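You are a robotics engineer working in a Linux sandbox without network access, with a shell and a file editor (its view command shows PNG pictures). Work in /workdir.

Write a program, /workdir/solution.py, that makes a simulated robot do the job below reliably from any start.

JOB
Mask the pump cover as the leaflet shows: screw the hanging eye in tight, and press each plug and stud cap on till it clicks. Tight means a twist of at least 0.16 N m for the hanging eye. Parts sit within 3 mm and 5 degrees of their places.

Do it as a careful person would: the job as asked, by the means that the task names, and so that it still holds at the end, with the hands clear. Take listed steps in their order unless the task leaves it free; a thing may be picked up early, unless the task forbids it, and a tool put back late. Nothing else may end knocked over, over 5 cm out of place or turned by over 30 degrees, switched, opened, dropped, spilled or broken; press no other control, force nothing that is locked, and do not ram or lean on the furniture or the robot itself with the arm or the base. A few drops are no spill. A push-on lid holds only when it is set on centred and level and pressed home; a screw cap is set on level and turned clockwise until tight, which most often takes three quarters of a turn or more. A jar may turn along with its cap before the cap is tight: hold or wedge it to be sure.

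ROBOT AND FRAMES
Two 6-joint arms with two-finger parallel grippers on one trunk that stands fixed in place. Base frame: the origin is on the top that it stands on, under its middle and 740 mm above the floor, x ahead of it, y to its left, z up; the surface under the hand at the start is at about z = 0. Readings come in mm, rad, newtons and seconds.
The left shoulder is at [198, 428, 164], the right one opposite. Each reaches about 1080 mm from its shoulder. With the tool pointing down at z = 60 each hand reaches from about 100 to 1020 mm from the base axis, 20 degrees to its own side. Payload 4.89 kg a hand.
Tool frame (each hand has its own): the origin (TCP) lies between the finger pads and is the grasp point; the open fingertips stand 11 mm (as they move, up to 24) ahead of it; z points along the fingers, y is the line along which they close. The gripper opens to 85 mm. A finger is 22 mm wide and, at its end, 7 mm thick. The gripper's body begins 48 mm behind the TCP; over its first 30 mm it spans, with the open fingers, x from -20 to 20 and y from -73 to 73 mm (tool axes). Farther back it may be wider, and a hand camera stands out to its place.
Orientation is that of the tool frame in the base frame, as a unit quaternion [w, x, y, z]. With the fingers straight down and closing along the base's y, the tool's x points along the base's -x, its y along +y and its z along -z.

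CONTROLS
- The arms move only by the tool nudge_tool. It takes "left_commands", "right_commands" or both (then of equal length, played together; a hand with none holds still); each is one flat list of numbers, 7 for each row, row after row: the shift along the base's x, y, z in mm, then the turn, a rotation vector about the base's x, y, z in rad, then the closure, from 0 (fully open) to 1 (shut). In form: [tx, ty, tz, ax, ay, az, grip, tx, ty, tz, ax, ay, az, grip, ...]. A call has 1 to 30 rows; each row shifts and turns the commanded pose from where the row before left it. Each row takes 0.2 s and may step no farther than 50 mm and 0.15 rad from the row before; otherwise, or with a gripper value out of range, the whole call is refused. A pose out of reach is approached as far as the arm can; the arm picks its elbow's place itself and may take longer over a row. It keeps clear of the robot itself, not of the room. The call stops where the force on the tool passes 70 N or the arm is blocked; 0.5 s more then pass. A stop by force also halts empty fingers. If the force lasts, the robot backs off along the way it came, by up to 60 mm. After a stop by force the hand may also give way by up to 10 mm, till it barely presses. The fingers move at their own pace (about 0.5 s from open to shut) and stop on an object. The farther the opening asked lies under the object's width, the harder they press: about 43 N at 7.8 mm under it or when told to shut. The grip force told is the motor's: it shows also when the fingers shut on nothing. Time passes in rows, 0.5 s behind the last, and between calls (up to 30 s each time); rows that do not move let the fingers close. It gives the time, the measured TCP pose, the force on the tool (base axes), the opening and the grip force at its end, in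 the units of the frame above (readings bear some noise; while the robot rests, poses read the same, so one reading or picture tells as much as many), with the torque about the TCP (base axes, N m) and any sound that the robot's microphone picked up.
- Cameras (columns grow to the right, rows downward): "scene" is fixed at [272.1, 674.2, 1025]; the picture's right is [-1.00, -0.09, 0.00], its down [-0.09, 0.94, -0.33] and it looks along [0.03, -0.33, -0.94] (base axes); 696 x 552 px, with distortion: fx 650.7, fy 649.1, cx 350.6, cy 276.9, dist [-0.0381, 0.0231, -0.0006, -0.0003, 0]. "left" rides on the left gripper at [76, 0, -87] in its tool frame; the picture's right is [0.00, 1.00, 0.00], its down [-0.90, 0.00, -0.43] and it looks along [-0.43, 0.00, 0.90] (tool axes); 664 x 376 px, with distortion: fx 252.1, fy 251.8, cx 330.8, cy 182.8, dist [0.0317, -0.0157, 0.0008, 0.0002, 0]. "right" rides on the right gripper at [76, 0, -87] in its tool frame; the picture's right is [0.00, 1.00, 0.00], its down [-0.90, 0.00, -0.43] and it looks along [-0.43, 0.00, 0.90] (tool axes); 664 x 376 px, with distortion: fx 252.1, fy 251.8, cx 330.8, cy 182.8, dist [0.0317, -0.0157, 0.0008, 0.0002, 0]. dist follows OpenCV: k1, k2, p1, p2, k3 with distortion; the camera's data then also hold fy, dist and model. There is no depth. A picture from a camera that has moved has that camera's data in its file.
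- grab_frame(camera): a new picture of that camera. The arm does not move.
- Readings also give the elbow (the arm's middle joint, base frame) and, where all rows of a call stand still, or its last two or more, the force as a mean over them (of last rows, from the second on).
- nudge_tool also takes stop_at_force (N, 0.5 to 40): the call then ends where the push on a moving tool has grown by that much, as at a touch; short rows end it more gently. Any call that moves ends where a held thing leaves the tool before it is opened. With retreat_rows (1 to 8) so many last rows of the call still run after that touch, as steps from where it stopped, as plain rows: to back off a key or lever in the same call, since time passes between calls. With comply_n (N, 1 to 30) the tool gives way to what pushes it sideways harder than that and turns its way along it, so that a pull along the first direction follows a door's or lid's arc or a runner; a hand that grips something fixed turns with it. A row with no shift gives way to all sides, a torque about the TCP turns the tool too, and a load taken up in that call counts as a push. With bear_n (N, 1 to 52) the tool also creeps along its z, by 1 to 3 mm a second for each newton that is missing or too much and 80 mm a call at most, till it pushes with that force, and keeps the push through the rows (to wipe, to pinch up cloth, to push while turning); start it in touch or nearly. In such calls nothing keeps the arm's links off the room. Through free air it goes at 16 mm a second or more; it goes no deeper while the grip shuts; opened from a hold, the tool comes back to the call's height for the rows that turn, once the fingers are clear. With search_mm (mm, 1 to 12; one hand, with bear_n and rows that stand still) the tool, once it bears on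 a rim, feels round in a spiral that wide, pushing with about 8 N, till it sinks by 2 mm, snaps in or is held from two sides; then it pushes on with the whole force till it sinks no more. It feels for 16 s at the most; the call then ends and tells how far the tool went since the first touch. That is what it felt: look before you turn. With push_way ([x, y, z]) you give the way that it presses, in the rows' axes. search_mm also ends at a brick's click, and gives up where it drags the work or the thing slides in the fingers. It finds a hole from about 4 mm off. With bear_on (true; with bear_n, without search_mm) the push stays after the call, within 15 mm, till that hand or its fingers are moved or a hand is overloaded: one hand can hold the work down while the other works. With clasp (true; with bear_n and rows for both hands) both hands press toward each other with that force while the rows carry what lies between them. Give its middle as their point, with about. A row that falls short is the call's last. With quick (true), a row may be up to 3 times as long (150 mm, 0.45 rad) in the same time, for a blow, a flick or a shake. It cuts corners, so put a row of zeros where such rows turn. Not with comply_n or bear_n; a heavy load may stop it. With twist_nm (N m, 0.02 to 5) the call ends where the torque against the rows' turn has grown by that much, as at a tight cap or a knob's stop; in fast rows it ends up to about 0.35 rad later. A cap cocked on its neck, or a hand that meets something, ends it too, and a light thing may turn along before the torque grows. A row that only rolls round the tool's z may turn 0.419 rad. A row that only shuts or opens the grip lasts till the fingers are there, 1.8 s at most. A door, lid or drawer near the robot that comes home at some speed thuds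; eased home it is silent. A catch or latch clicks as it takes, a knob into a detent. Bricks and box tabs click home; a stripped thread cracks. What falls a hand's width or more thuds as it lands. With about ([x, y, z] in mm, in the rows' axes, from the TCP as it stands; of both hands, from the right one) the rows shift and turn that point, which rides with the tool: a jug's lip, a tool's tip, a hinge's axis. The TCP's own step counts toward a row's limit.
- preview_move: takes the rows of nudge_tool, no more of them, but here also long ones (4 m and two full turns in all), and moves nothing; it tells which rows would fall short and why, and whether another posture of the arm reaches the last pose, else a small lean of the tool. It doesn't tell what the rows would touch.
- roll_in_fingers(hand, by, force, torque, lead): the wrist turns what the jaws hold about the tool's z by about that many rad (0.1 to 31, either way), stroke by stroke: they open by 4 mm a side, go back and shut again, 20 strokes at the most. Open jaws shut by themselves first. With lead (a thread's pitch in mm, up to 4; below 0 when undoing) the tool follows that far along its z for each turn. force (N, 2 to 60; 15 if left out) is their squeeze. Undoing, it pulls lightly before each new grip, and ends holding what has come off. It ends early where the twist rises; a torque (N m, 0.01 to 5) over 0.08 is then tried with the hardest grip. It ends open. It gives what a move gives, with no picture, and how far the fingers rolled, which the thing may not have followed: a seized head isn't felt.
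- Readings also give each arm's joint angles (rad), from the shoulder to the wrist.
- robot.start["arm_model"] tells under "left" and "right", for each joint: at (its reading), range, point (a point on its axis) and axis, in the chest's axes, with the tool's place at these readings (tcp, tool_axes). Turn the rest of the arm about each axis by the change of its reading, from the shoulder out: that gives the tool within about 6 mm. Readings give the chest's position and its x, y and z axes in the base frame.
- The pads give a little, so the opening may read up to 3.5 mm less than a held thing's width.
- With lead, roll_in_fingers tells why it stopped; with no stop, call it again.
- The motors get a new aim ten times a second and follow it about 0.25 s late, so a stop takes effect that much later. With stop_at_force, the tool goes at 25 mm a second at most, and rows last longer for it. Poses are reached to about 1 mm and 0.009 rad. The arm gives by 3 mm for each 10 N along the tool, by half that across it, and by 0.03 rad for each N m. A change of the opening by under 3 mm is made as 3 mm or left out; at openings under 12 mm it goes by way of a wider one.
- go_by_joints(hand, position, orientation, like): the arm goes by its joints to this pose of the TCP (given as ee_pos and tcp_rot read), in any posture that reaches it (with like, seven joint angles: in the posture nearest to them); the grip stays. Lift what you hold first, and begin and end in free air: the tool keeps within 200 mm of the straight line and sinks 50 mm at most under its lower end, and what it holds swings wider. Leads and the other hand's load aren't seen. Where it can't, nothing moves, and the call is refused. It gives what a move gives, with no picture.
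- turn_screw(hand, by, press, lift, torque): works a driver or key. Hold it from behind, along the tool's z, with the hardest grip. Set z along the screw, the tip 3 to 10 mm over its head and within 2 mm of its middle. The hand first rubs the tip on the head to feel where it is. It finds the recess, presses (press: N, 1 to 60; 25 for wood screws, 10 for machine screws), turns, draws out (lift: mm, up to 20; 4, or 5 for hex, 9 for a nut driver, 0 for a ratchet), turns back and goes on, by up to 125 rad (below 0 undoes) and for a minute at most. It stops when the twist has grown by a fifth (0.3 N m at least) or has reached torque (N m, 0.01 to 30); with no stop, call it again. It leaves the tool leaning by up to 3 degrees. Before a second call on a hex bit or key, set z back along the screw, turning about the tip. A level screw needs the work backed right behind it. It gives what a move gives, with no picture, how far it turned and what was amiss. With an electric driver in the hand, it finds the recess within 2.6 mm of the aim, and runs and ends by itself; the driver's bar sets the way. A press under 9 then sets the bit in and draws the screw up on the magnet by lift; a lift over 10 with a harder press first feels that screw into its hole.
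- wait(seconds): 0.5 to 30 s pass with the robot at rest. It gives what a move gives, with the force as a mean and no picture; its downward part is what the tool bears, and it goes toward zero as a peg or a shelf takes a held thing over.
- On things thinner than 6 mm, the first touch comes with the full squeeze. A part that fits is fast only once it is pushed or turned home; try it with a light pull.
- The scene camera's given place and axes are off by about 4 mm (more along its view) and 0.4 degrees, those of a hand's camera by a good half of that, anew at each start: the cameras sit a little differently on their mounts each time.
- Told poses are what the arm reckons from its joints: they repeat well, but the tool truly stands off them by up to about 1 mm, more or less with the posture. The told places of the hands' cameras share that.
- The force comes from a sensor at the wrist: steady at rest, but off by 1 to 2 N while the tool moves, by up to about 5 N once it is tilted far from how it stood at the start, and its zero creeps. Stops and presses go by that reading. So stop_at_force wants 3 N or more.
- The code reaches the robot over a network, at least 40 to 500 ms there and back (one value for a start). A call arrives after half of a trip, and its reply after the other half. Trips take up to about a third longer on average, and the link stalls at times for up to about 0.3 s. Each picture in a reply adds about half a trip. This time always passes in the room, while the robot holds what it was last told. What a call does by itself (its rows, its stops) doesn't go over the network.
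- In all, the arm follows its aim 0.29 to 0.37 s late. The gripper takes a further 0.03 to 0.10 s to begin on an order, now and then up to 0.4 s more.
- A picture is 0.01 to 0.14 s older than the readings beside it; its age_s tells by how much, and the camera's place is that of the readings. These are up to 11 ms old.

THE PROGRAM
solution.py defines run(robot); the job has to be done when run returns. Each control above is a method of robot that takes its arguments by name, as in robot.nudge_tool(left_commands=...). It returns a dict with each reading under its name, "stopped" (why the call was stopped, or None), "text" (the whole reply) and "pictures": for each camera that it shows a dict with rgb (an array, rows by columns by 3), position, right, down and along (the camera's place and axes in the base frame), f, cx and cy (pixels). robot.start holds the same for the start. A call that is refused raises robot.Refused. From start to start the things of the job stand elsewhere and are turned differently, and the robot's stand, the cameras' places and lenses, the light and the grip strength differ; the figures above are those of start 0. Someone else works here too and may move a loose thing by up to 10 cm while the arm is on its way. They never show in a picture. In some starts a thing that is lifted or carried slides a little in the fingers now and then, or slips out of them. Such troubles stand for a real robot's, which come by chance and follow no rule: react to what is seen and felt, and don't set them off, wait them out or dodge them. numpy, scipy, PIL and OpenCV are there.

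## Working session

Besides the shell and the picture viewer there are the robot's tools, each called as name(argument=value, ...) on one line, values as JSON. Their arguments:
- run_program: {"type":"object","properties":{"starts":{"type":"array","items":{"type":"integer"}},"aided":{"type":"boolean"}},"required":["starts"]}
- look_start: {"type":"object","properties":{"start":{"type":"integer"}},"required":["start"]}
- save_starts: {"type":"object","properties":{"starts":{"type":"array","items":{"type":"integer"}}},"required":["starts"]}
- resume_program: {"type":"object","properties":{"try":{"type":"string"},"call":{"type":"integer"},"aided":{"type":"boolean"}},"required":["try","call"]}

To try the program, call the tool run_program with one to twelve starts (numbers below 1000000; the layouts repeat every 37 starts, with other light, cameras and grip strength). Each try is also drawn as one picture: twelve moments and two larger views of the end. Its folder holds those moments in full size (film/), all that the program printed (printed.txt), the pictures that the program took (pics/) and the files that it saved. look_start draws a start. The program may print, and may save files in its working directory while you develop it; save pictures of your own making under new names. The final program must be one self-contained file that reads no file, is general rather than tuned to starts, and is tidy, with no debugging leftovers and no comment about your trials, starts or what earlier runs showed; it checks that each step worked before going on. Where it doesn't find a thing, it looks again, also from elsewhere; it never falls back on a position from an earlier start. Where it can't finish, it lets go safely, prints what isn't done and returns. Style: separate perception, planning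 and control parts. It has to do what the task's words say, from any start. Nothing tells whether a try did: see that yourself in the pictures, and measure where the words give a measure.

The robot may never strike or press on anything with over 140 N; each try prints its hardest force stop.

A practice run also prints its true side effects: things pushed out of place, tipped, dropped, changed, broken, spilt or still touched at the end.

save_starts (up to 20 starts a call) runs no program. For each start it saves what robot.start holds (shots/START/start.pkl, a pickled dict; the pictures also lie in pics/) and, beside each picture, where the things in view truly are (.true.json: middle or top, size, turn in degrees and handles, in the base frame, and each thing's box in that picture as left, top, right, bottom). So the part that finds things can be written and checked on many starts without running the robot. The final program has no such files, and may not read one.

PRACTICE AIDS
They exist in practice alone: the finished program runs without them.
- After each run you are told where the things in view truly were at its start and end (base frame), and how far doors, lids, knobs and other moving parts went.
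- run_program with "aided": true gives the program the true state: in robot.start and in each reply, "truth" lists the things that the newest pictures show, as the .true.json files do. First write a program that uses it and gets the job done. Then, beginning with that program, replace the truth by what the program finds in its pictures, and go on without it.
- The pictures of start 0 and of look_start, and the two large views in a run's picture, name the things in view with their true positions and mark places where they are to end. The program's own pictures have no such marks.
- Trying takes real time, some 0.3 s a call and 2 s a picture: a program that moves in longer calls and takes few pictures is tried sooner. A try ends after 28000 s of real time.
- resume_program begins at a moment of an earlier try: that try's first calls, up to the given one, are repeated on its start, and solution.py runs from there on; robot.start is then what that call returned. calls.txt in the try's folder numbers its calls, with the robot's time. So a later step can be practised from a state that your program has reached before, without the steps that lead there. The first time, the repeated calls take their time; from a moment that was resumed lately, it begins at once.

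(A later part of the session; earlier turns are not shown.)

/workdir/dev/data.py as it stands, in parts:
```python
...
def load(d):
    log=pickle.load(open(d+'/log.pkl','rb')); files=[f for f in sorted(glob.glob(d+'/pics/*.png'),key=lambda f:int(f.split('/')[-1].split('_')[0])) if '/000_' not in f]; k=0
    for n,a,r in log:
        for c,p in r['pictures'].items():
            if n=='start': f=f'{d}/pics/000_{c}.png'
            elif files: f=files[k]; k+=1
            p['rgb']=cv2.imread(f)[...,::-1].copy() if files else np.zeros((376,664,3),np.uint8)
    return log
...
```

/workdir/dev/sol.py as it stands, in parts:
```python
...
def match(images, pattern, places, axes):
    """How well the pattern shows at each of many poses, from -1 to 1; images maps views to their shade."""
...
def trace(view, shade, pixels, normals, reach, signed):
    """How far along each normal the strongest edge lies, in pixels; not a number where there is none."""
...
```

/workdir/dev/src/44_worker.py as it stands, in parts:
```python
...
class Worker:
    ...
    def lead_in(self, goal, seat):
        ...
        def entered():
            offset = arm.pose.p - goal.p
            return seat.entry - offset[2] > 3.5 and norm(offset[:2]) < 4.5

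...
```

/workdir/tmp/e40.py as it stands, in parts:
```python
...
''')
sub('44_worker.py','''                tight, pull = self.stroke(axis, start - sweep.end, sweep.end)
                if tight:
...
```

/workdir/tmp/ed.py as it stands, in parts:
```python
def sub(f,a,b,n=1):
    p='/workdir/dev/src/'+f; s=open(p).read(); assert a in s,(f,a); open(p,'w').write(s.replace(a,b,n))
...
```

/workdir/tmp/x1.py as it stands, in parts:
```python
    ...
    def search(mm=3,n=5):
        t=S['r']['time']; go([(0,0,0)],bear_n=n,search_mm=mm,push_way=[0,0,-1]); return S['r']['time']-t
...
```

```bash
cd /workdir && export OMP_NUM_THREADS=1 && sed -n 1,60p dev/ana.py | cut -c1-220; cat > tmp/g1.py <<'EOF'
import sys,glob,re,pickle,numpy as np
rows=[]
for d in sorted(glob.glob('runs/02[6-9]_*')+glob.glob('runs/03[0-29]_*')):
    try: L=pickle.load(open(d+'/log.pkl','rb')); T=open(d+'/trace.txt').read().splitlines()
    except Exception: continue
    for k,l in enumerate(T):
        m=re.match(r'\[(\d+)\] lead_in (\w+) off\[(.*?)\]',l)
        if not m: continue
        c=int(m[1]); off=np.array(m[3].split(),float); s=[x for x in T[:k] if ' seating ' in x][-1]; seat=int(re.search(r'seat(\d)',s)[1]); p=[x for x in T[:k] if '] pick w' in x][-1]; cp=int(re.match(r'\[(\d+)',p)[1])
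        side=[a for a in L[c][1] if 'commands' in a][0].split('_')[0]; w=lambda i:L[i][2][side+'_gripper_width']
        pic=max(i for i in range(c) if L[i][0]=='grab_frame'); nxt=[x for x in T[k:] if 'standing_part' in x]
        ok=m[2]=='True' and nxt and 'None' not in nxt[0]
        rows.append((d[5:],c,seat,m[2],bool(ok),off[2],round(np.hypot(*off[:2]),1),round(w(pic-1)-w(cp),1),round(w(pic+1)-w(pic-1),1),round(w(c)-w(pic+1),1),c-pic-2))
print(len(rows))
for r in rows:
    if not r[4] or r[5]>1.5 or max(map(abs,r[7:10]))>.35: print(*r)
EOF
python3 tmp/g1.py
```

```text
from data import *
KINDS={k.name:k for k in (EYE,)+COLOURED}
class Run:
    def __init__(s,d):
        s.d=d=glob.glob(f'/workdir/runs/{d}' if '_' not in d else '/workdir/runs/'+d.replace('_','_start'))[0]; s.log=pickle.load(open(d+'/log.pkl','rb')); s.obj=pickle.load(open(d+'/obj.pkl','rb'))
        fs=[f for f in sorted(glob.glob(d+'/pics/*.png') or glob.glob(d.replace('runs','keep')+'/*.png'),key=lambda f:int(f.split('/')[-1].split('_')[0])) if '/000_' not in f]
        s.files=dict(zip([i for i,(n,a,r) in enumerate(s.log) if n=='grab_frame'],fs)); s.start=s.log[0][2]
    def reading(s,i):
        while 'left_ee_pos' not in s.log[i][2]: i-=1
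        return s.log[i][2]
    def tool(s,i,side):
        r=s.reading(i); return Pose(np.array(r[side+'_ee_pos']),Rotation.from_quat(np.roll(r[side+'_tcp_rot'],-1)).as_matrix())
    def view(s,i):
        n,a,r=s.log[i]; side=a['camera']; p=dict(r['pictures'][side]); p['rgb']=cv2.imread(s.files[i])[...,::-1].copy(); m=Mount()
        c=[(j,x) for n,j,x in s.obj if n=='calibrate' and s.log[j][1].get('camera')==side]
        if c: m.step=([x for j,x in c if j<=i] or [c[0][1]])[-1][1]
        rd=s.reading(i); v=View(p,m,s.tool(i,side),rd[side+'_gripper_width'],Chain(side,s.start).solids(np.delete(rd[side+'_joint angles'],2))[:4]); v.truth=r.get('truth',[]); v.side=side; v.i=i
        return v
    def views(s,a,b): return [s.view(i) for i in s.files if a<=i<=b]
    def of(s,name): return [(i,x) for n,i,x in s.obj if n==name]
def outline(v,kind,P):
    return P((eye_outline(v,P) if kind is EYE else hull_outline(v,P,kind.profile))[0])
def label(im,t):
    im=im.copy(); cv2.putText(im,str(t),(3,14),0,.45,(255,255,0),1); return im
541
026_start10 293 1 True True -1.0 0.6 0.0 1.7 0.0 0
026_start10 329 2 True True -1.6 0.2 0.0 0.0 0.6 0
026_start10 389 3 True True -1.0 0.2 -0.7 1.0 0.0 0
026_start10 427 4 True True -0.8 0.5 0.0 2.6 0.4 0
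026_start10 466 7 True True -9.9 0.8 0.0 0.0 2.6 1
026_start10 526 5 True True -1.3 0.4 0.0 2.3 0.7 0
026_start10 621 6 True True -0.2 0.1 0.0 2.3 0.3 0
026_start11 183 1 True True -0.4 0.5 -0.4 1.7 0.0 0
026_start11 221 2 True True -0.8 0.3 0.0 0.0 0.8 0
026_start11 279 3 True True -0.8 0.5 0.0 0.8 0.0 0
026_start11 376 4 True True -7.0 0.9 0.0 2.4 0.4 1
026_start11 414 6 True True -10.3 1.3 0.0 0.0 2.8 1
026_start11 510 5 True True -8.8 1.4 0.0 2.8 0.4 1
026_start11 571 7 True True -10.9 0.6 0.0 2.4 0.4 1
026_start13 149 1 True True -0.4 0.1 0.0 1.6 0.0 0
026_start13 188 2 True True -1.0 0.1 0.0 0.0 0.8 0
026_start13 247 3 True True -1.2 0.5 0.8 0.0 0.0 0
026_start13 286 5 True True -9.5 0.4 0.0 0.0 3.1 1
026_start13 325 4 True True -9.4 0.6 0.0 0.0 3.1 1
026_start14 489 1 True True -0.3 0.2 0.0 1.7 0.0 0
026_start14 528 2 True True -0.5 0.6 0.0 0.8 0.0 0
026_start14 589 3 True True -1.5 0.7 0.0 0.8 0.0 0
026_start14 633 5 True True -8.8 1.8 0.0 0.0 2.7 1
026_start14 708 6 True True -7.5 2.5 0.0 2.9 0.2 1
026_start14 747 4 True True -1.5 1.3 0.0 2.9 0.2 1
026_start14 807 7 True True -0.4 0.5 0.0 2.9 0.2 0
026_start15 176 1 True True -0.4 0.4 0.0 1.4 0.0 0
026_start15 215 2 True True -0.5 1.1 0.0 0.0 0.8 0
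026_start15 253 3 True True -0.9 0.3 0.0 0.8 0.0 0
026_start15 314 5 True True -9.8 2.3 0.0 0.0 3.2 1
026_start15 372 4 True True -7.4 1.4 0.0 0.0 3.2 1
026_start15 466 6 True True -9.3 2.4 0.0 2.6 0.6 1
026_start15 559 7 True True -0.8 0.3 0.0 2.9 0.3 0
026_start16 156 1 True True -0.5 0.4 0.0 1.6 0.0 0
026_start16 193 3 True True -0.9 0.2 0.0 0.0 0.6 0
026_start16 230 2 True True -0.5 0.8 0.0 0.6 0.0 0
026_start16 268 5 True True -10.0 0.4 0.0 0.0 2.7 1
026_start16 306 4 True True -9.6 0.6 0.0 0.0 2.3 1
026_start16 345 7 True True -1.0 0.6 -0.4 0.0 2.7 0
026_start16 405 6 True True -9.9 3.1 0.0 2.0 0.3 1
026_start3 208 1 True True -0.7 0.2 0.0 1.7 0.0 0
026_start3 244 3 True True -0.9 0.7 0.0 0.7 0.0 0
026_start3 282 2 True True -0.8 0.5 0.0 0.7 0.0 0
026_start3 342 4 True True -9.9 0.6 0.0 0.0 3.2 1
026_start3 489 5 True True -9.6 0.4 0.0 2.4 0.8 1
026_start3 599 6 True True -10.3 0.7 0.0 2.4 0.8 1
026_start3 658 7 True True -3.1 2.7 0.0 2.8 0.4 1
026_start6 171 1 True True -1.2 0.3 0.0 2.0 0.0 0
026_start6 210 2 True True -0.7 0.6 0.0 0.0 0.6 0
026_start6 249 3 True True -0.9 0.3 0.0 0.6 0.0 0
026_start6 287 5 True True -9.8 0.5 0.0 0.0 2.7 1
026_start6 326 7 True True -10.0 1.1 0.0 0.0 2.7 1
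026_start6 362 6 True True -7.4 1.7 0.0 0.0 2.7 1
026_start6 400 4 True True -0.9 0.2 0.0 2.3 0.4 0
026_start7 56 0 True True 0.2 0.6 0.0 0.0 -0.5 0
026_start7 152 1 True True -0.9 0.3 0.0 1.2 0.0 0
026_start7 189 2 True True -1.3 0.8 0.0 0.8 0.0 0
026_start7 248 3 True True 0.7 0.4 0.0 0.8 0.0 0
026_start7 286 5 True True -10.0 1.8 0.0 0.0 3.2 1
026_start7 321 4 True True -9.9 0.8 0.0 0.0 2.7 1
026_start7 380 7 True True -10.5 0.5 0.0 0.0 2.7 1
026_start7 439 6 True True -0.6 0.2 0.0 2.4 0.8 0
026_start8 56 0 True True 2.3 0.4 0.0 0.0 0.0 0
026_start8 151 1 True True -0.3 0.5 0.0 1.8 0.0 0
026_start8 323 2 True True -0.9 0.4 0.0 0.8 0.0 0
026_start8 363 7 True True -10.2 0.9 0.0 0.0 3.4 1
026_start8 402 6 True True -9.4 0.1 0.0 0.0 3.4 1
026_start8 441 5 True True -8.8 1.4 0.0 3.0 0.4 1
026_start8 500 4 True True -7.5 1.8 0.0 2.6 0.8 1
026_start9 155 1 True True -0.7 0.1 0.0 1.6 0.0 0
026_start9 193 3 True True -0.5 0.6 0.0 0.0 0.8 0
026_start9 252 2 True True -0.3 0.4 0.0 0.8 0.0 0
026_start9 292 7 True True -8.9 1.1 0.0 2.8 0.4 1
026_start9 330 5 True True -0.9 0.2 0.0 2.8 0.4 0
026_start9 389 4 True True -10.8 1.1 0.0 0.0 3.2 1
026_start9 487 6 True True -0.2 0.6 0.0 2.4 0.8 0
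027_start12 58 0 True True -2.8 1.6 0.0 0.0 -0.6 1
027_start12 201 1 True True -0.8 0.3 0.0 1.7 0.0 0
027_start12 241 3 True True -1.0 0.9 0.0 0.8 0.0 0
027_start12 282 2 True True -1.1 1.0 0.0 0.8 0.0 0
027_start12 323 5 True True -9.4 1.2 0.0 0.0 3.2 1
027_start12 364 4 True True -8.6 0.5 0.0 0.0 2.9 1
027_start12 403 7 True True -8.0 1.4 0.0 0.0 3.2 1
027_start12 507 6 True True -9.9 0.2 0.0 2.9 0.3 1
027_start13 203 1 True True -0.5 0.0 0.0 1.6 0.0 0
027_start13 245 2 True True -0.5 0.2 0.0 0.0 0.8 0
027_start13 309 3 True True -1.5 0.2 0.0 0.8 0.0 0
027_start13 351 5 True True -9.9 1.0 0.0 0.0 3.1 1
027_start14 58 0 True True 0.0 2.6 -0.5 0.0 -0.7 1
027_start14 414 1 True True -0.3 0.2 0.0 1.7 0.0 0
027_start14 456 3 True True -1.2 0.2 0.0 0.0 0.8 0
027_start14 526 2 True True -0.7 0.9 0.0 0.8 0.0 0
027_start14 568 4 True True -8.7 1.1 -0.4 0.0 3.1 1
027_start14 609 6 True True -0.3 0.0 0.0 2.9 0.2 0
027_start14 651 5 True True -8.7 0.8 0.0 0.0 3.1 1
027_start14 751 7 True True -9.4 1.8 0.0 2.9 0.2 1
027_start18 203 1 True True -0.6 0.1 0.0 1.6 0.0 0
027_start18 242 2 True True -1.5 0.3 0.0 0.8 0.0 0
027_start18 366 3 True True -0.0 0.5 0.0 0.8 0.0 0
027_start18 409 4 True True -9.8 0.9 0.0 0.0 2.4 1
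027_start18 448 5 True True -9.1 0.6 0.0 0.0 2.4 1
027_start18 512 7 True True -11.2 2.0 0.0 0.0 2.4 1
027_start18 576 6 True True -10.1 0.7 0.0 2.0 0.4 1
027_start20 203 1 True True 0.1 0.1 0.0 1.8 0.0 0
027_start21 204 1 True True -0.6 0.4 0.0 1.6 0.0 0
027_start21 247 2 True True -1.3 0.1 0.0 0.0 1.0 0
027_start21 310 3 True True -1.4 0.5 0.0 1.0 0.0 0
027_start21 349 4 True True -0.7 0.1 0.0 2.4 0.5 0
027_start21 391 6 True True -2.2 0.8 0.0 0.0 2.9 1
027_start21 432 7 True True -10.4 0.6 0.0 2.4 0.5 1
027_start21 497 5 True True -0.4 0.3 0.0 2.2 0.5 0
027_start23 58 0 True True 1.8 6.6 -0.4 0.0 -0.5 1
027_start24 225 1 True True 0.0 0.3 0.0 1.3 0.0 0
027_start24 266 3 True True -1.7 0.3 0.0 0.0 0.6 0
027_start24 307 2 True True -1.0 0.4 0.0 0.6 0.0 0
027_start24 383 6 True True -0.7 0.1 0.0 2.6 0.7 0
027_start24 424 4 True True -10.2 1.1 0.0 0.0 3.3 1
027_start24 531 5 True True -9.8 1.9 0.0 0.0 3.3 1
027_start24 594 7 True True -0.5 0.6 0.0 2.6 0.3 0
027_start26 203 1 True True -0.6 0.1 0.0 1.3 0.0 0
027_start26 244 2 True True -1.0 0.0 0.0 0.0 0.8 0
027_start26 309 3 True True -1.3 0.0 0.0 0.8 0.0 0
027_start26 351 7 True True -10.0 0.9 0.0 0.0 2.8 1
027_start26 394 6 True True -10.3 0.9 0.0 0.0 2.8 1
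027_start26 436 5 True True -9.3 1.4 0.0 0.0 2.8 1
027_start26 500 4 True True -0.8 0.4 0.0 2.1 0.2 0
027_start27 195 1 True True -0.6 0.4 0.0 1.6 0.0 0
027_start27 260 3 True True -1.1 0.1 0.0 0.9 0.0 0
027_start27 423 2 True True -0.8 0.6 0.0 0.9 0.0 0
027_start27 465 7 True True -9.8 0.3 0.0 0.0 3.5 1
027_start27 507 6 True True 3.2 0.3 0.0 2.9 0.6 0
027_start27 548 4 True True -0.9 0.1 0.0 2.9 0.6 0
027_start27 644 5 True True -0.2 0.4 0.0 2.9 0.6 0
027_start28 228 1 True True -0.7 0.1 0.0 1.7 0.0 0
027_start28 269 2 True True -0.8 0.7 0.0 0.7 0.0 0
027_start28 333 3 True True -0.7 0.2 0.0 0.7 0.0 0
027_start28 374 4 True True -9.8 0.3 0.0 0.0 3.3 1
027_start28 414 6 True True -0.1 0.4 0.0 2.3 1.0 0
027_start28 457 5 True True -7.5 0.1 0.0 0.0 2.9 1
027_start28 515 7 True True -1.0 0.5 0.0 2.9 0.4 0
030_start13 202 1 True True -0.5 0.4 0.0 1.6 0.0 0
030_start13 244 2 True True -1.0 0.4 0.0 0.0 0.8 0
030_start13 307 3 True True -1.0 0.6 0.0 0.8 0.0 0
030_start13 350 5 True True -9.8 0.1 0.0 0.0 3.1 1
030_start13 392 4 True True -10.1 0.6 0.0 0.0 3.1 1
030_start13 452 7 True True -10.3 0.5 0.0 0.0 3.1 1
030_start13 534 6 True True -9.6 0.4 0.0 2.6 0.5 1
030_start19 224 1 True True -0.6 0.3 0.0 2.0 0.0 0
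030_start19 264 2 True True -1.0 0.6 0.0 0.0 1.0 0
030_start19 304 3 True True -2.6 1.1 0.0 1.0 0.0 1
030_start19 344 4 True True -1.1 0.4 0.0 2.2 1.0 0
030_start19 387 6 True True -8.2 1.2 0.0 0.0 3.2 1
030_start19 452 7 True True -11.0 1.0 0.0 2.9 0.3 1
030_start19 517 5 True True -10.0 0.8 0.0 2.2 1.0 1
030_start20 226 1 True True -0.2 0.3 0.0 1.8 0.0 0
030_start20 266 2 True True -1.0 0.3 0.0 0.0 0.8 0
030_start20 330 3 True True -1.5 0.5 0.0 0.8 0.0 0
030_start20 371 7 True True -9.7 1.5 0.0 0.0 3.3 1
030_start20 462 6 True True -1.3 0.2 0.0 0.0 3.3 0
030_start20 527 4 True True -9.7 1.5 0.0 0.0 3.7 1
030_start20 590 5 True True -0.6 0.6 0.0 2.9 0.4 0
030_start23 125 0 True False -10.8 3.4 -0.5 0.0 -27.1 3
030_start23 202 0 True True -1.2 2.7 0.0 0.0 -0.7 1
030_start23 347 1 True True -0.3 0.1 0.0 1.7 0.0 0
030_start23 427 3 True True -1.2 0.8 0.0 0.7 0.0 0
030_start23 491 2 True True -1.2 0.2 0.0 0.7 0.0 0
030_start23 533 5 True True -9.2 0.7 0.0 0.0 3.6 1
030_start23 574 4 True True -0.8 0.4 0.0 2.8 0.8 0
030_start23 636 7 True True -9.8 0.9 0.0 3.3 0.4 1
030_start23 701 6 True True -9.8 0.4 0.0 3.3 0.4 1
030_start29 219 1 True True -0.6 0.4 0.0 1.4 0.0 0
030_start29 259 2 True True -1.2 0.6 0.0 0.0 0.7 0
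030_start29 324 3 True True -1.6 0.2 0.0 0.7 0.0 0
030_start29 366 7 True True -9.5 0.9 0.0 -0.4 3.6 1
030_start29 407 5 True True -9.1 0.4 0.0 0.0 3.2 1
030_start29 471 6 True True -0.6 0.5 0.0 2.9 0.4 0
030_start29 538 4 True True -9.8 0.2 0.0 2.9 0.7 1
030_start30 199 1 True True -0.2 0.6 0.0 1.6 0.0 0
030_start30 239 3 True True -3.9 1.0 0.0 0.0 0.8 1
030_start30 304 2 True True -0.1 0.2 0.0 0.8 0.0 0
030_start30 380 4 True True 0.1 0.5 0.0 0.0 2.8 0
030_start30 452 6 True True -11.0 2.0 0.0 0.0 2.8 1
030_start30 517 7 True True -9.4 0.9 0.0 0.0 2.8 1
030_start30 580 5 True True -9.6 0.9 0.0 2.4 0.8 1
030_start32 256 1 True True -0.9 0.7 0.0 1.5 0.0 0
030_start32 296 3 True True -1.3 0.5 0.0 0.7 0.0 0
030_start32 359 2 True True -1.0 0.4 0.0 0.7 0.0 0
030_start32 404 5 True False -13.1 8.0 -0.4 0.0 0.0 3
030_start32 448 5 True True -9.5 0.3 0.0 0.0 3.1 1
030_start32 544 7 True True -10.3 2.1 0.0 2.3 0.8 1
030_start32 603 6 True True -8.0 1.2 0.0 2.7 0.4 1
030_start32 686 4 True True -9.8 0.4 0.0 2.7 0.8 1
030_start33 201 1 True True -0.3 0.2 0.0 1.4 0.0 0
030_start33 241 3 True True -1.2 0.1 0.0 0.0 0.8 0
030_start33 282 2 True True -1.1 0.2 0.0 0.8 0.0 0
030_start33 325 7 True True -9.5 0.5 0.0 0.0 3.5 1
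030_start33 366 6 True True -9.4 0.5 0.0 2.9 0.6 1
030_start33 439 5 True True -9.3 1.1 0.0 2.9 0.3 1
030_start33 504 4 True True -8.7 0.5 0.0 2.9 0.3 1
030_start34 83 0 True False -0.7 3.6 0.0 0.0 -25.2 3
030_start35 229 1 True True -0.0 0.4 0.0 1.5 0.0 0
030_start35 268 3 True True -1.5 0.3 0.0 0.0 0.7 0
030_start35 310 2 True True -1.3 0.6 0.0 0.7 0.0 0
030_start35 352 4 True True -4.9 2.4 0.0 0.0 3.5 1
030_start35 393 6 True True -10.2 0.4 0.0 2.7 0.8 1
030_start35 434 5 True True -0.8 0.2 -0.3 3.0 0.8 0
030_start35 475 7 True True -0.6 0.1 0.0 3.0 0.8 0
030_start49 204 1 True True -0.9 0.3 0.0 1.8 0.0 0
030_start49 245 3 True True -0.4 0.7 0.0 0.8 0.0 0
030_start49 285 2 True True -1.2 0.6 0.0 0.8 0.0 0
030_start49 325 5 True True -10.5 0.7 0.0 0.0 3.4 1
030_start49 368 4 True True -9.9 0.4 0.0 0.0 3.4 1
030_start49 407 7 True True -8.5 1.4 0.0 0.0 3.4 1
030_start49 466 6 True True -1.1 0.7 0.0 2.6 0.8 0
030_start51 313 1 True True -0.4 0.3 0.0 1.5 0.0 0
030_start51 354 2 True True -1.4 0.1 0.0 0.7 0.0 0
030_start51 419 3 True True -1.4 0.5 0.0 0.7 0.0 0
030_start51 462 4 True True -10.0 1.2 0.0 0.0 3.1 1
030_start51 503 6 True True -0.6 0.1 0.0 3.1 0.4 0
030_start51 572 5 True True -9.3 2.0 0.0 0.0 3.5 1
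030_start51 670 7 True True -0.7 0.1 0.0 2.7 0.8 0
031_start34 223 1 True True -0.2 0.2 0.0 1.4 0.0 0
031_start34 262 3 True True -1.2 0.7 0.0 1.1 0.0 0
031_start34 371 2 True True -3.5 1.2 0.0 1.0 0.0 1
031_start34 412 5 True True -10.9 1.1 0.0 0.0 3.5 1
031_start34 452 7 True True -0.5 0.2 0.0 0.0 3.5 0
031_start34 494 6 True True -9.7 2.1 0.0 0.0 3.5 1
031_start34 559 4 True True -10.7 1.3 0.0 2.8 0.7 1
031_start37 200 1 True True -0.9 0.3 0.0 2.0 0.0 0
031_start37 242 2 True True -2.2 0.3 0.0 0.0 0.8 0
031_start37 364 3 True True -0.8 0.2 0.0 0.8 0.0 0
031_start37 405 5 True True -4.2 1.8 0.0 2.4 0.4 1
031_start37 447 4 True True -10.5 1.6 0.0 2.4 0.4 1
031_start37 487 6 True True -0.6 0.2 0.0 2.4 0.4 0
031_start37 551 7 True True -0.6 0.1 0.0 2.4 0.4 0
031_start38 200 1 True True -0.9 0.5 0.0 1.2 0.0 0
031_start38 241 3 True True -4.1 1.6 0.0 0.0 0.8 1
031_start38 304 2 True True -1.2 0.1 0.0 0.8 0.0 0
031_start38 345 4 True True -2.9 1.1 0.0 2.4 0.4 1
031_start38 386 6 True True -9.7 0.6 0.0 0.0 2.8 1
031_start38 450 5 True True -8.6 0.8 0.0 0.0 2.8 1
031_start38 541 7 True True -10.1 1.6 0.0 2.4 0.4 1
031_start39 224 1 True True -0.6 0.1 0.0 1.6 0.0 0
031_start39 266 2 True True -1.2 0.3 0.0 0.0 0.8 0
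031_start39 306 3 True True -0.8 0.5 0.0 0.8 0.0 0
031_start39 349 7 True True -9.4 1.0 0.0 0.0 3.6 1
031_start39 390 4 True True -9.8 0.9 0.0 0.0 3.6 1
031_start39 454 5 True True -0.4 0.6 0.0 2.8 0.4 0
031_start39 518 6 True True -9.3 0.8 0.0 2.8 0.8 1
031_start41 203 1 True True -0.6 0.4 0.0 1.4 0.0 0
031_start41 244 2 True True -0.7 0.6 0.0 0.0 1.0 0
031_start41 285 3 True True -1.6 0.3 0.0 1.0 0.0 0
031_start41 326 7 True True -9.7 0.3 0.0 0.0 3.7 1
031_start41 367 5 True True -9.8 0.6 0.0 0.0 3.7 1
031_start41 436 6 True True -9.8 0.6 0.0 2.8 0.5 1
031_start41 503 4 True True -9.7 2.0 0.0 2.8 0.9 1
031_start42 276 1 True True -0.0 0.2 0.0 1.7 0.0 0
031_start42 340 2 True True -1.0 1.4 0.0 0.0 0.7 0
031_start42 420 3 True True 1.9 1.1 0.0 0.7 0.0 0
031_start42 500 7 True True -10.1 1.6 0.0 0.0 3.4 1
031_start42 604 5 True True -2.4 0.9 0.0 2.8 0.3 1
031_start42 667 4 True False -0.6 0.6 -2.0 0.0 0.0 0
031_start42 743 4 True True -10.1 2.4 0.0 0.0 3.1 1
031_start42 807 6 True True -8.4 1.1 0.0 3.1 0.3 1
031_start46 202 1 True True -0.9 0.2 0.0 1.7 0.0 0
031_start46 242 3 True True -0.7 0.6 0.0 0.0 0.4 0
031_start46 306 2 True True -0.8 0.2 0.0 0.7 0.0 0
031_start46 346 5 True True -0.4 0.2 0.0 0.0 3.0 0
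031_start46 387 7 True True -0.3 0.4 0.0 2.7 0.3 0
031_start46 452 4 True True -10.3 0.4 0.0 0.0 2.7 1
031_start46 554 6 True True -0.2 0.1 0.0 2.4 0.3 0
031_start48 234 1 True True -0.7 0.3 0.0 1.7 0.0 0
031_start48 275 2 True True -0.9 0.4 0.0 0.0 0.9 0
031_start48 339 3 True True -1.3 0.4 0.0 0.9 0.0 0
031_start48 437 4 True True -1.0 0.4 0.0 2.4 0.3 0
031_start48 478 6 True True -6.2 0.4 0.0 0.0 2.7 1
031_start48 579 5 True True -8.6 1.2 0.0 2.4 0.3 1
031_start48 683 7 True True -9.7 0.2 0.0 2.4 0.3 1
031_start54 230 1 True True 0.0 0.1 0.0 1.7 0.0 0
031_start54 293 2 True True -1.0 0.4 0.0 0.7 0.0 0
031_start54 408 3 True True -0.8 0.4 0.0 1.0 0.0 0
031_start54 450 7 True True -10.2 0.4 0.0 0.0 3.6 1
031_start54 492 6 True True -9.9 0.3 0.0 0.0 3.6 1
031_start54 557 5 True True -10.1 1.4 0.0 0.0 3.6 1
031_start54 621 4 True True -9.8 0.8 0.0 3.1 0.7 1
031_start59 115 0 False False 4.7 3.1 0.0 0.0 0.0 58
031_start59 279 1 True True -0.4 0.3 0.0 1.6 0.0 0
031_start59 320 2 True True -0.8 0.3 0.0 0.0 0.8 0
031_start59 383 3 True True -1.5 0.4 0.0 0.8 0.0 0
031_start59 423 7 True True -0.6 0.4 0.0 2.8 0.4 0
031_start59 465 5 True True -9.4 0.9 0.0 0.0 3.2 1
031_start59 507 6 True True -10.2 0.5 0.0 0.0 3.2 1
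031_start59 574 4 True True -0.3 0.4 0.0 2.4 0.4 0
031_start60 202 1 True True -0.7 0.8 0.0 1.3 0.0 0
031_start60 243 3 True True -1.0 1.0 0.0 0.7 0.0 0
031_start60 306 2 True True -1.1 0.2 0.0 0.7 0.0 0
031_start60 346 5 True True -0.1 0.2 0.0 2.4 0.5 0
031_start60 387 4 True True -0.7 0.3 0.0 2.4 0.5 0
031_start60 450 6 True True -0.3 0.6 0.0 2.8 0.0 0
031_start60 514 7 True True -0.4 0.7 0.0 2.0 0.9 0
031_start69 80 0 True True -0.5 0.1 0.0 0.0 0.5 0
031_start69 228 1 True True -0.8 0.5 0.0 1.6 0.0 0
031_start69 267 3 True True -0.4 0.4 0.0 0.8 0.0 0
031_start69 329 2 True True -1.3 0.3 0.0 0.8 0.0 0
031_start69 369 5 True True -9.9 0.0 0.0 0.0 2.7 1
031_start69 449 6 True True -9.4 0.6 0.0 0.0 2.9 1
031_start69 549 7 True True -9.4 0.4 0.0 2.4 0.7 1
031_start69 613 4 True True -0.2 0.4 0.0 2.4 0.7 0
032_start40 290 1 True True -0.6 0.3 0.0 1.5 0.0 0
032_start40 332 3 True True -0.9 0.5 -0.3 0.6 0.0 0
032_start40 373 2 True True -0.5 0.3 -0.3 0.6 0.0 0
032_start40 438 4 True True -9.4 0.6 0.0 0.0 3.1 1
032_start40 567 5 True True -10.0 1.1 0.0 0.0 3.1 1
032_start40 667 6 True True -9.9 0.6 0.0 0.0 2.8 1
032_start40 731 7 True True -0.8 0.3 0.0 2.5 0.6 0
032_start43 265 1 True True -0.4 0.2 0.0 1.0 0.0 0
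032_start43 306 2 True True -1.1 0.1 0.0 0.0 0.8 0
032_start43 345 3 True True -0.8 0.2 0.0 0.8 0.0 0
032_start43 386 5 True True -9.3 0.8 0.0 0.0 2.5 1
032_start43 428 7 True True -9.7 0.5 0.0 0.0 2.5 1
032_start43 469 6 True True -9.6 0.6 0.0 0.0 2.5 1
032_start43 509 4 True True -0.8 0.6 0.0 2.0 0.5 0
032_start44 210 1 True True -0.6 0.3 0.0 1.6 0.0 0
032_start44 249 2 True True -1.3 0.3 0.0 1.0 0.0 0
032_start44 312 3 True True -0.9 0.1 0.0 1.0 0.0 0
032_start44 355 5 True True -9.3 1.6 0.0 0.0 2.9 1
032_start44 396 4 False False -9.0 5.0 0.0 0.0 2.9 1
032_start44 429 4 True True -8.8 3.3 0.0 0.0 2.9 1
032_start44 494 7 True True -8.6 1.3 0.0 0.0 2.9 1
032_start44 558 6 True True -0.7 0.2 0.0 2.2 0.7 0
032_start45 243 1 False False 3.0 5.6 -0.3 1.4 0.0 1
032_start45 274 1 True True -0.2 0.5 0.0 1.7 0.0 0
032_start45 338 3 True True -0.9 0.6 0.0 0.0 0.8 0
032_start45 403 2 True True -0.9 0.5 0.0 0.6 0.0 0
032_start45 445 7 True True -8.0 1.3 0.0 0.0 4.0 1
032_start45 487 6 True True -10.3 1.2 0.0 0.0 4.0 1
032_start45 530 5 True True -10.2 0.7 0.0 3.4 0.6 1
032_start45 595 4 True True -10.0 0.4 0.0 3.4 0.6 1
032_start47 243 1 True True -0.6 0.3 0.0 1.2 0.0 0
032_start47 284 2 True True -1.1 0.4 0.0 0.0 0.7 0
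032_start47 348 3 True True -0.5 0.2 0.0 0.7 0.0 0
032_start47 389 4 True True -10.1 0.6 0.0 2.9 0.7 1
032_start47 430 7 True True -9.0 0.6 0.0 0.0 3.6 1
032_start47 496 5 True True -0.7 0.2 0.0 2.9 0.5 0
032_start47 594 6 True True -1.2 0.4 0.0 2.9 0.5 0
032_start52 224 1 True True -0.4 0.2 0.0 1.6 0.0 0
032_start52 264 2 True True -1.0 0.5 0.0 0.0 1.0 0
032_start52 304 3 True True -1.6 1.1 0.0 1.0 0.0 0
032_start52 368 5 True True -9.7 0.9 0.0 0.0 3.2 1
032_start52 433 4 True True -10.2 2.5 0.0 0.0 2.7 1
032_start52 532 7 True True -9.9 0.4 0.0 0.0 2.7 1
032_start52 629 6 True True -10.1 1.9 0.0 2.2 0.5 1
032_start53 210 1 True True -1.0 0.6 0.0 1.6 0.0 0
032_start53 249 3 True True -1.5 0.4 0.0 0.0 1.0 0
032_start53 291 2 True True -0.8 0.5 0.0 1.0 0.0 0
032_start53 331 5 True True -10.1 0.6 0.0 0.0 3.2 1
032_start53 373 4 True True -9.7 0.6 0.0 0.0 2.7 1
032_start53 416 7 True True -9.2 0.6 0.0 0.0 3.2 1
032_start53 479 6 True True -9.1 0.4 0.0 2.2 0.5 1
032_start55 202 1 True True -0.6 0.7 0.0 2.1 0.0 0
032_start55 244 2 True True -0.6 0.3 0.0 0.9 0.0 0
032_start55 308 3 True True -1.2 0.5 0.0 0.9 0.0 0
032_start55 348 4 True True -9.9 0.2 0.0 0.0 3.5 1
032_start55 429 5 True True -9.8 1.5 0.0 0.0 3.2 1
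032_start55 494 7 True True -9.9 0.4 0.0 0.0 3.5 1
032_start55 557 6 True True -0.3 0.2 0.0 2.9 0.3 0
032_start58 204 1 True True -0.1 0.4 0.0 1.6 0.0 0
032_start58 244 2 True True -1.5 0.6 0.0 0.0 0.7 0
032_start58 307 3 True True -1.6 0.8 0.0 0.7 0.0 0
032_start58 349 4 True True -0.6 0.5 0.0 2.5 0.3 0
032_start58 391 6 True True -4.1 2.6 0.0 0.0 2.8 1
032_start58 433 7 True True -9.8 0.4 0.0 2.5 0.3 1
032_start58 498 5 True True -0.1 0.3 0.0 2.5 0.3 0
032_start61 222 1 True True -3.2 2.4 0.0 1.2 0.0 1
032_start61 264 3 True True -1.0 0.5 0.0 0.0 0.9 0
032_start61 304 2 True True -0.7 0.5 0.0 0.9 0.0 0
032_start61 379 6 True True -9.7 0.7 0.0 2.4 0.9 1
032_start61 421 4 True True -9.4 0.9 0.0 0.0 3.3 1
032_start61 527 5 True True -9.9 1.7 0.0 0.0 2.7 1
032_start61 591 7 True True -0.1 0.3 0.0 2.4 0.9 0
032_start62 209 1 True True -0.5 0.0 0.0 1.6 0.0 0
032_start62 289 2 True True -1.4 0.6 1.0 0.0 0.0 0
032_start62 330 3 True True -0.8 0.5 0.0 0.6 0.0 0
032_start62 372 6 True True -9.6 1.1 0.0 0.0 2.7 1
032_start62 415 7 True True -9.6 0.8 0.0 2.0 0.3 1
032_start62 457 5 True True -9.8 0.4 -0.3 0.0 2.6 1
032_start62 544 4 True True -0.4 0.4 0.0 2.3 0.3 0
032_start68 198 1 True True -0.3 0.4 0.0 1.7 0.0 0
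032_start68 239 3 True True -1.7 0.4 0.0 0.7 0.0 0
032_start68 281 2 True True -0.6 1.0 0.0 0.7 0.0 0
032_start68 324 4 True True -10.8 1.4 0.0 0.0 3.6 1
032_start68 365 5 True True -9.4 1.0 0.0 0.0 3.6 1
032_start68 407 6 True True -10.5 2.1 0.0 0.0 3.6 1
039_start112 268 1 True True -0.2 0.7 0.0 1.4 0.0 0
039_start112 309 3 True True -1.5 0.2 0.0 0.0 0.7 0
039_start112 372 2 True True -0.9 0.1 0.0 0.7 0.0 0
039_start112 414 4 True True -9.7 0.9 0.0 2.9 0.7 1
039_start112 456 6 True True -0.3 0.8 0.0 0.0 3.6 1
039_start112 519 5 True True -10.3 0.4 0.0 0.0 3.6 1
039_start112 639 7 True True -8.4 1.8 0.0 2.9 0.4 1
039_start113 226 1 True True -0.5 0.3 0.0 1.6 0.0 0
039_start113 269 2 True True -0.9 0.3 0.0 0.0 0.7 0
039_start113 309 3 True True -0.7 0.5 0.0 0.7 0.0 0
039_start113 351 7 True True -10.6 1.1 0.0 2.4 0.9 1
039_start113 415 4 True True -10.0 0.9 0.0 0.0 3.3 1
039_start113 453 5 True True -9.1 0.3 0.0 0.0 3.3 1
039_start113 519 6 True True -9.8 1.2 0.0 2.9 0.4 1
039_start114 269 1 True True -0.3 0.9 0.0 1.5 0.0 0
039_start114 309 3 True True -0.9 0.4 0.0 0.7 0.0 0
039_start114 351 2 True True -1.1 0.4 0.0 0.7 0.0 0
039_start114 446 6 True True -3.6 0.4 0.0 0.0 3.7 1
039_start114 573 7 True True -0.7 0.4 0.0 3.3 0.4 0
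039_start114 671 4 True True -8.7 0.7 0.0 2.9 0.9 1
039_start114 736 5 True True -9.0 1.0 0.0 3.3 0.9 1
039_start115 202 1 True True 0.1 0.6 -0.3 1.8 0.0 0
039_start115 241 2 True True -1.2 0.7 0.0 0.0 0.7 0
039_start115 345 3 True False 3.5 1.5 0.0 0.8 0.0 0
039_start115 569 3 True True -1.0 0.2 0.0 0.8 0.0 0
039_start115 610 7 True True -9.4 0.7 0.0 0.0 2.8 1
039_start115 653 5 True True -10.8 2.5 0.0 0.0 2.8 1
039_start115 694 6 True True -0.4 0.3 0.0 2.5 0.3 0
039_start115 760 4 True True -9.8 0.4 0.0 2.5 0.4 1
039_start116 232 1 True True -0.5 0.1 0.0 1.4 0.0 0
039_start116 336 3 True True -4.1 0.2 0.0 0.9 0.0 1
039_start116 401 2 True True -0.6 0.3 0.0 0.9 0.0 0
039_start116 443 5 True True -9.9 0.2 0.0 0.0 3.3 1
039_start116 485 7 True True -9.7 0.7 0.0 0.0 3.6 1
039_start116 527 4 True True -9.6 0.8 0.0 0.0 3.6 1
039_start116 591 6 True True -0.7 0.8 0.0 2.8 0.8 0
039_start117 222 1 True True -0.9 0.2 0.0 1.9 0.0 0
039_start117 262 2 True True -1.3 0.3 0.0 0.0 0.8 0
039_start117 301 3 True True -0.9 0.0 0.0 0.8 0.0 0
039_start117 371 6 True True -9.9 0.5 0.0 0.0 3.7 1
039_start117 412 5 True True -9.5 2.0 0.0 0.0 3.7 1
039_start117 454 7 True True -9.9 0.5 0.0 0.0 3.7 1
039_start117 495 4 True True -0.7 0.5 0.0 3.3 0.4 0
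039_start118 198 1 True True -0.7 0.3 0.0 1.6 0.0 0
039_start118 239 2 True True -0.6 0.4 0.0 0.9 0.0 0
039_start118 304 3 True True -0.7 0.2 0.0 0.9 0.0 0
039_start118 345 5 True True -10.8 0.9 0.0 0.0 3.1 1
039_start118 387 4 True True -3.8 0.6 0.0 0.0 3.1 1
039_start118 451 7 True True -1.4 0.9 0.0 0.0 2.8 1
039_start118 517 6 True True -9.9 0.9 0.0 2.5 0.6 1
039_start119 206 1 True True -0.5 0.5 0.0 0.8 0.0 0
039_start119 272 3 True True -1.2 0.9 0.0 0.0 0.7 0
039_start119 336 2 True True -1.3 0.2 0.0 0.7 0.0 0
039_start119 377 7 True True -9.0 0.7 0.0 0.0 2.4 1
039_start119 416 6 True True -11.0 0.7 0.0 0.0 2.8 1
039_start119 459 5 True True -8.3 0.3 0.0 2.4 0.4 1
039_start119 525 4 True True -9.5 0.3 0.0 2.4 0.0 1
039_start120 200 1 True True -0.7 0.6 0.0 1.7 0.0 0
039_start120 241 3 True True -1.2 0.6 0.0 0.0 0.7 0
039_start120 304 2 True True -0.6 0.4 0.0 0.7 0.0 0
039_start120 345 5 True True -9.8 0.2 0.0 0.0 2.7 1
039_start120 386 7 True True -0.4 0.5 0.0 2.4 0.3 0
039_start120 452 4 True True -10.0 0.6 0.0 0.0 2.7 1
039_start120 554 6 True True -0.1 0.2 0.0 2.4 0.3 0
039_start121 223 1 True True -1.1 0.6 0.0 1.6 0.0 0
039_start121 265 2 True True -0.8 1.0 0.0 0.0 0.9 0
039_start121 331 3 True True -0.7 0.4 0.0 0.9 0.0 0
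039_start121 371 4 True True -0.7 0.3 0.0 3.1 0.3 0
039_start121 409 7 True True -9.6 0.1 0.0 0.0 3.4 1
039_start121 477 6 True True -10.6 0.8 0.0 0.0 3.4 1
039_start121 536 5 True True -0.3 0.5 0.0 2.5 0.6 0
039_start122 234 1 True True -0.7 0.4 0.0 1.6 0.0 0
039_start122 275 2 True True -0.6 0.7 0.0 0.0 1.0 0
039_start122 340 3 True True -0.8 0.4 0.0 1.0 0.0 0
039_start122 441 4 True True -9.4 0.0 0.0 2.1 0.4 1
039_start122 483 6 True True -10.1 1.1 0.0 0.0 2.5 1
039_start122 582 5 True True -0.2 0.5 0.0 2.1 0.4 0
039_start122 647 7 True True -0.2 0.1 0.0 2.1 0.4 0
039_start123 231 1 True True -0.4 0.4 0.0 1.2 0.4 0
039_start123 271 3 True True -0.7 1.1 0.0 0.8 0.0 0
039_start123 312 2 True True -0.8 0.7 0.0 0.8 0.0 0
039_start123 353 5 True True -10.8 0.3 0.0 0.0 3.6 1
039_start123 393 4 True True -10.1 0.1 0.0 0.0 3.2 1
039_start123 435 7 True True -9.8 0.6 0.0 0.0 3.6 1
039_start123 493 6 True True -0.3 0.9 0.0 2.8 0.8 0
```

```bash
cd /workdir/tmp && export OMP_NUM_THREADS=1 && cat > e41.py <<'EOF'
from ed import *
sub('44_worker.py','return seat.entry - offset[2] > 3.5 and norm(offset[:2]) < 4.5','return offset[2] < 2.5 and norm(offset[:2]) < 4.5')
EOF
python3 e41.py; cd ..
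for c in 388 413 439 464; do python3 tmp/a3.py 039_115 $((c-1)) $c right; done; grep -A12 "^\[484\] inspect" runs/039_start115/trace.txt | grep -v review | cut -c1-150; grep "^\[5[0-6].\] \(taking\|lay\|pick\)" runs/039_start115/trace.txt | cut -c1-150
```

```text
387 t679.1 nudge 9 [  0.1  -0.  -44.9] rot0 {'stop_at_force': 6} [ 319.3 -270.8   50.2] F [-1.1 -0.9  0.3] w 0.0 
388 t682.6 nudge 13 [17.4 -4.7  0. ] rot0 {'stop_at_force': 5} [ 336.3 -275.6   49.7] F [-0.8 -1.6  0.9] w 0.0 
412 t736.4 nudge 9 [ -0.   -0.  -44.9] rot0 {'stop_at_force': 6} [ 320.9 -267.9   46.5] F [-0.6 -1.7  1.2] w 0.0 
413 t739.4 nudge 13 [17.4 -4.7  0. ] rot0 {'stop_at_force': 5} [ 332.7 -270.9   47.6] F [-0.2 -1.   1.6] w 0.0 stopped in row 11 (right hand): the force on the t
438 t797.6 nudge 10 [ -0.1  -0.1 -45.1] rot0 {'stop_at_force': 6} [ 314.9 -275.5   51.3] F [-1.1 -1.4  0.4] w 0.0 
439 t801.0 nudge 13 [17.4 -4.7  0. ] rot0 {'stop_at_force': 5} [ 331.9 -280.4   51.7] F [-1.5 -1.2 -0.2] w 0.0 
463 t865.6 nudge 9 [ -0.    0.1 -44.9] rot0 {'stop_at_force': 6} [ 317.4 -268.7   47.6] F [-0.4 -1.7  0.9] w 0.0 
464 t868.6 nudge 13 [17.4 -4.7  0. ] rot0 {'stop_at_force': 5} [ 329.1 -271.9   48.4] F [-1.  -1.3  0.7] w 0.0 stopped in row 11 (right hand): the force on the t
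[484] inspect <blue [ 323.4 -286.1   19.4] az-153 el8 s0.72 l0.64> 
[484] taking right <blue [ 323.4 -286.1   19.4] az-153 el8 s0.72 l0.64> SHOVE [ 348.9 -291.8   42.7] by[-4.7 17.4  0. ] lean32 m58.7 (17s)
[491] shove None 
[500] inspect <blue [ 322.4 -283.5   19.4] az-154 el8 s0.73 l0.64> 
[500] taking right <blue [ 322.4 -283.5   19.4] az-154 el8 s0.73 l0.64> SHOVE [ 339.6 -289.4   49.5] by[-4.7 17.4  0. ] lean19 m58.7 (27s)
[509] inspect <blue [ 322.6 -283.5   19.4] az-154 el8 s0.72 l0.64> 
[509] taking right <blue [ 322.6 -283.5   19.4] az-154 el8 s0.72 l0.64> SHOVE [ 339.8 -289.4   49.5] by[-4.7 17.4  0. ] lean19 m58.8 (14s)
[516] shove None 
[525] inspect <blue [ 320.  -279.1   19.4] az-156 el8 s0.72 l0.64> 
[525] taking right <blue [ 320.  -279.1   19.4] az-156 el8 s0.72 l0.64> relay tilt39 slant121 w19/31 m7.6 (9s)
[500] taking right <blue [ 322.4 -283.5   19.4] az-154 el8 s0.73 l0.64> SHOVE [ 339.6 -289.4   49.5] by[-4.7 17.4  0. ] lean19 m58.7 (27s)
[509] taking right <blue [ 322.6 -283.5   19.4] az-154 el8 s0.72 l0.64> SHOVE [ 339.8 -289.4   49.5] by[-4.7 17.4  0. ] lean19 m58.8 (14s)
[525] taking right <blue [ 320.  -279.1   19.4] az-156 el8 s0.72 l0.64> relay tilt39 slant121 w19/31 m7.6 (9s)
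[534] taking right <blue [ 319.7 -279.2   19.4] az-156 el8 s0.79 l0.64> relay tilt45 slant127 w19/31 m7.5 (5s)
[541] pick w13.0 
[541] laying [ 476.4 -292.5   26.1] m15.8 lean45 (11s)
[548] lay None (11s)
[548] taking right <blue [ 459.1 -282.9    7.5] az150 el8 s0.79 l1.00> direct tilt45 slant37 w19/31 m15.9 
[557] taking right <blue [ 458.8 -283.2    7.4] az150 el8 s0.90 l0.63> direct tilt45 slant37 w19/31 m15.8 
[564] pick w17.6 
```

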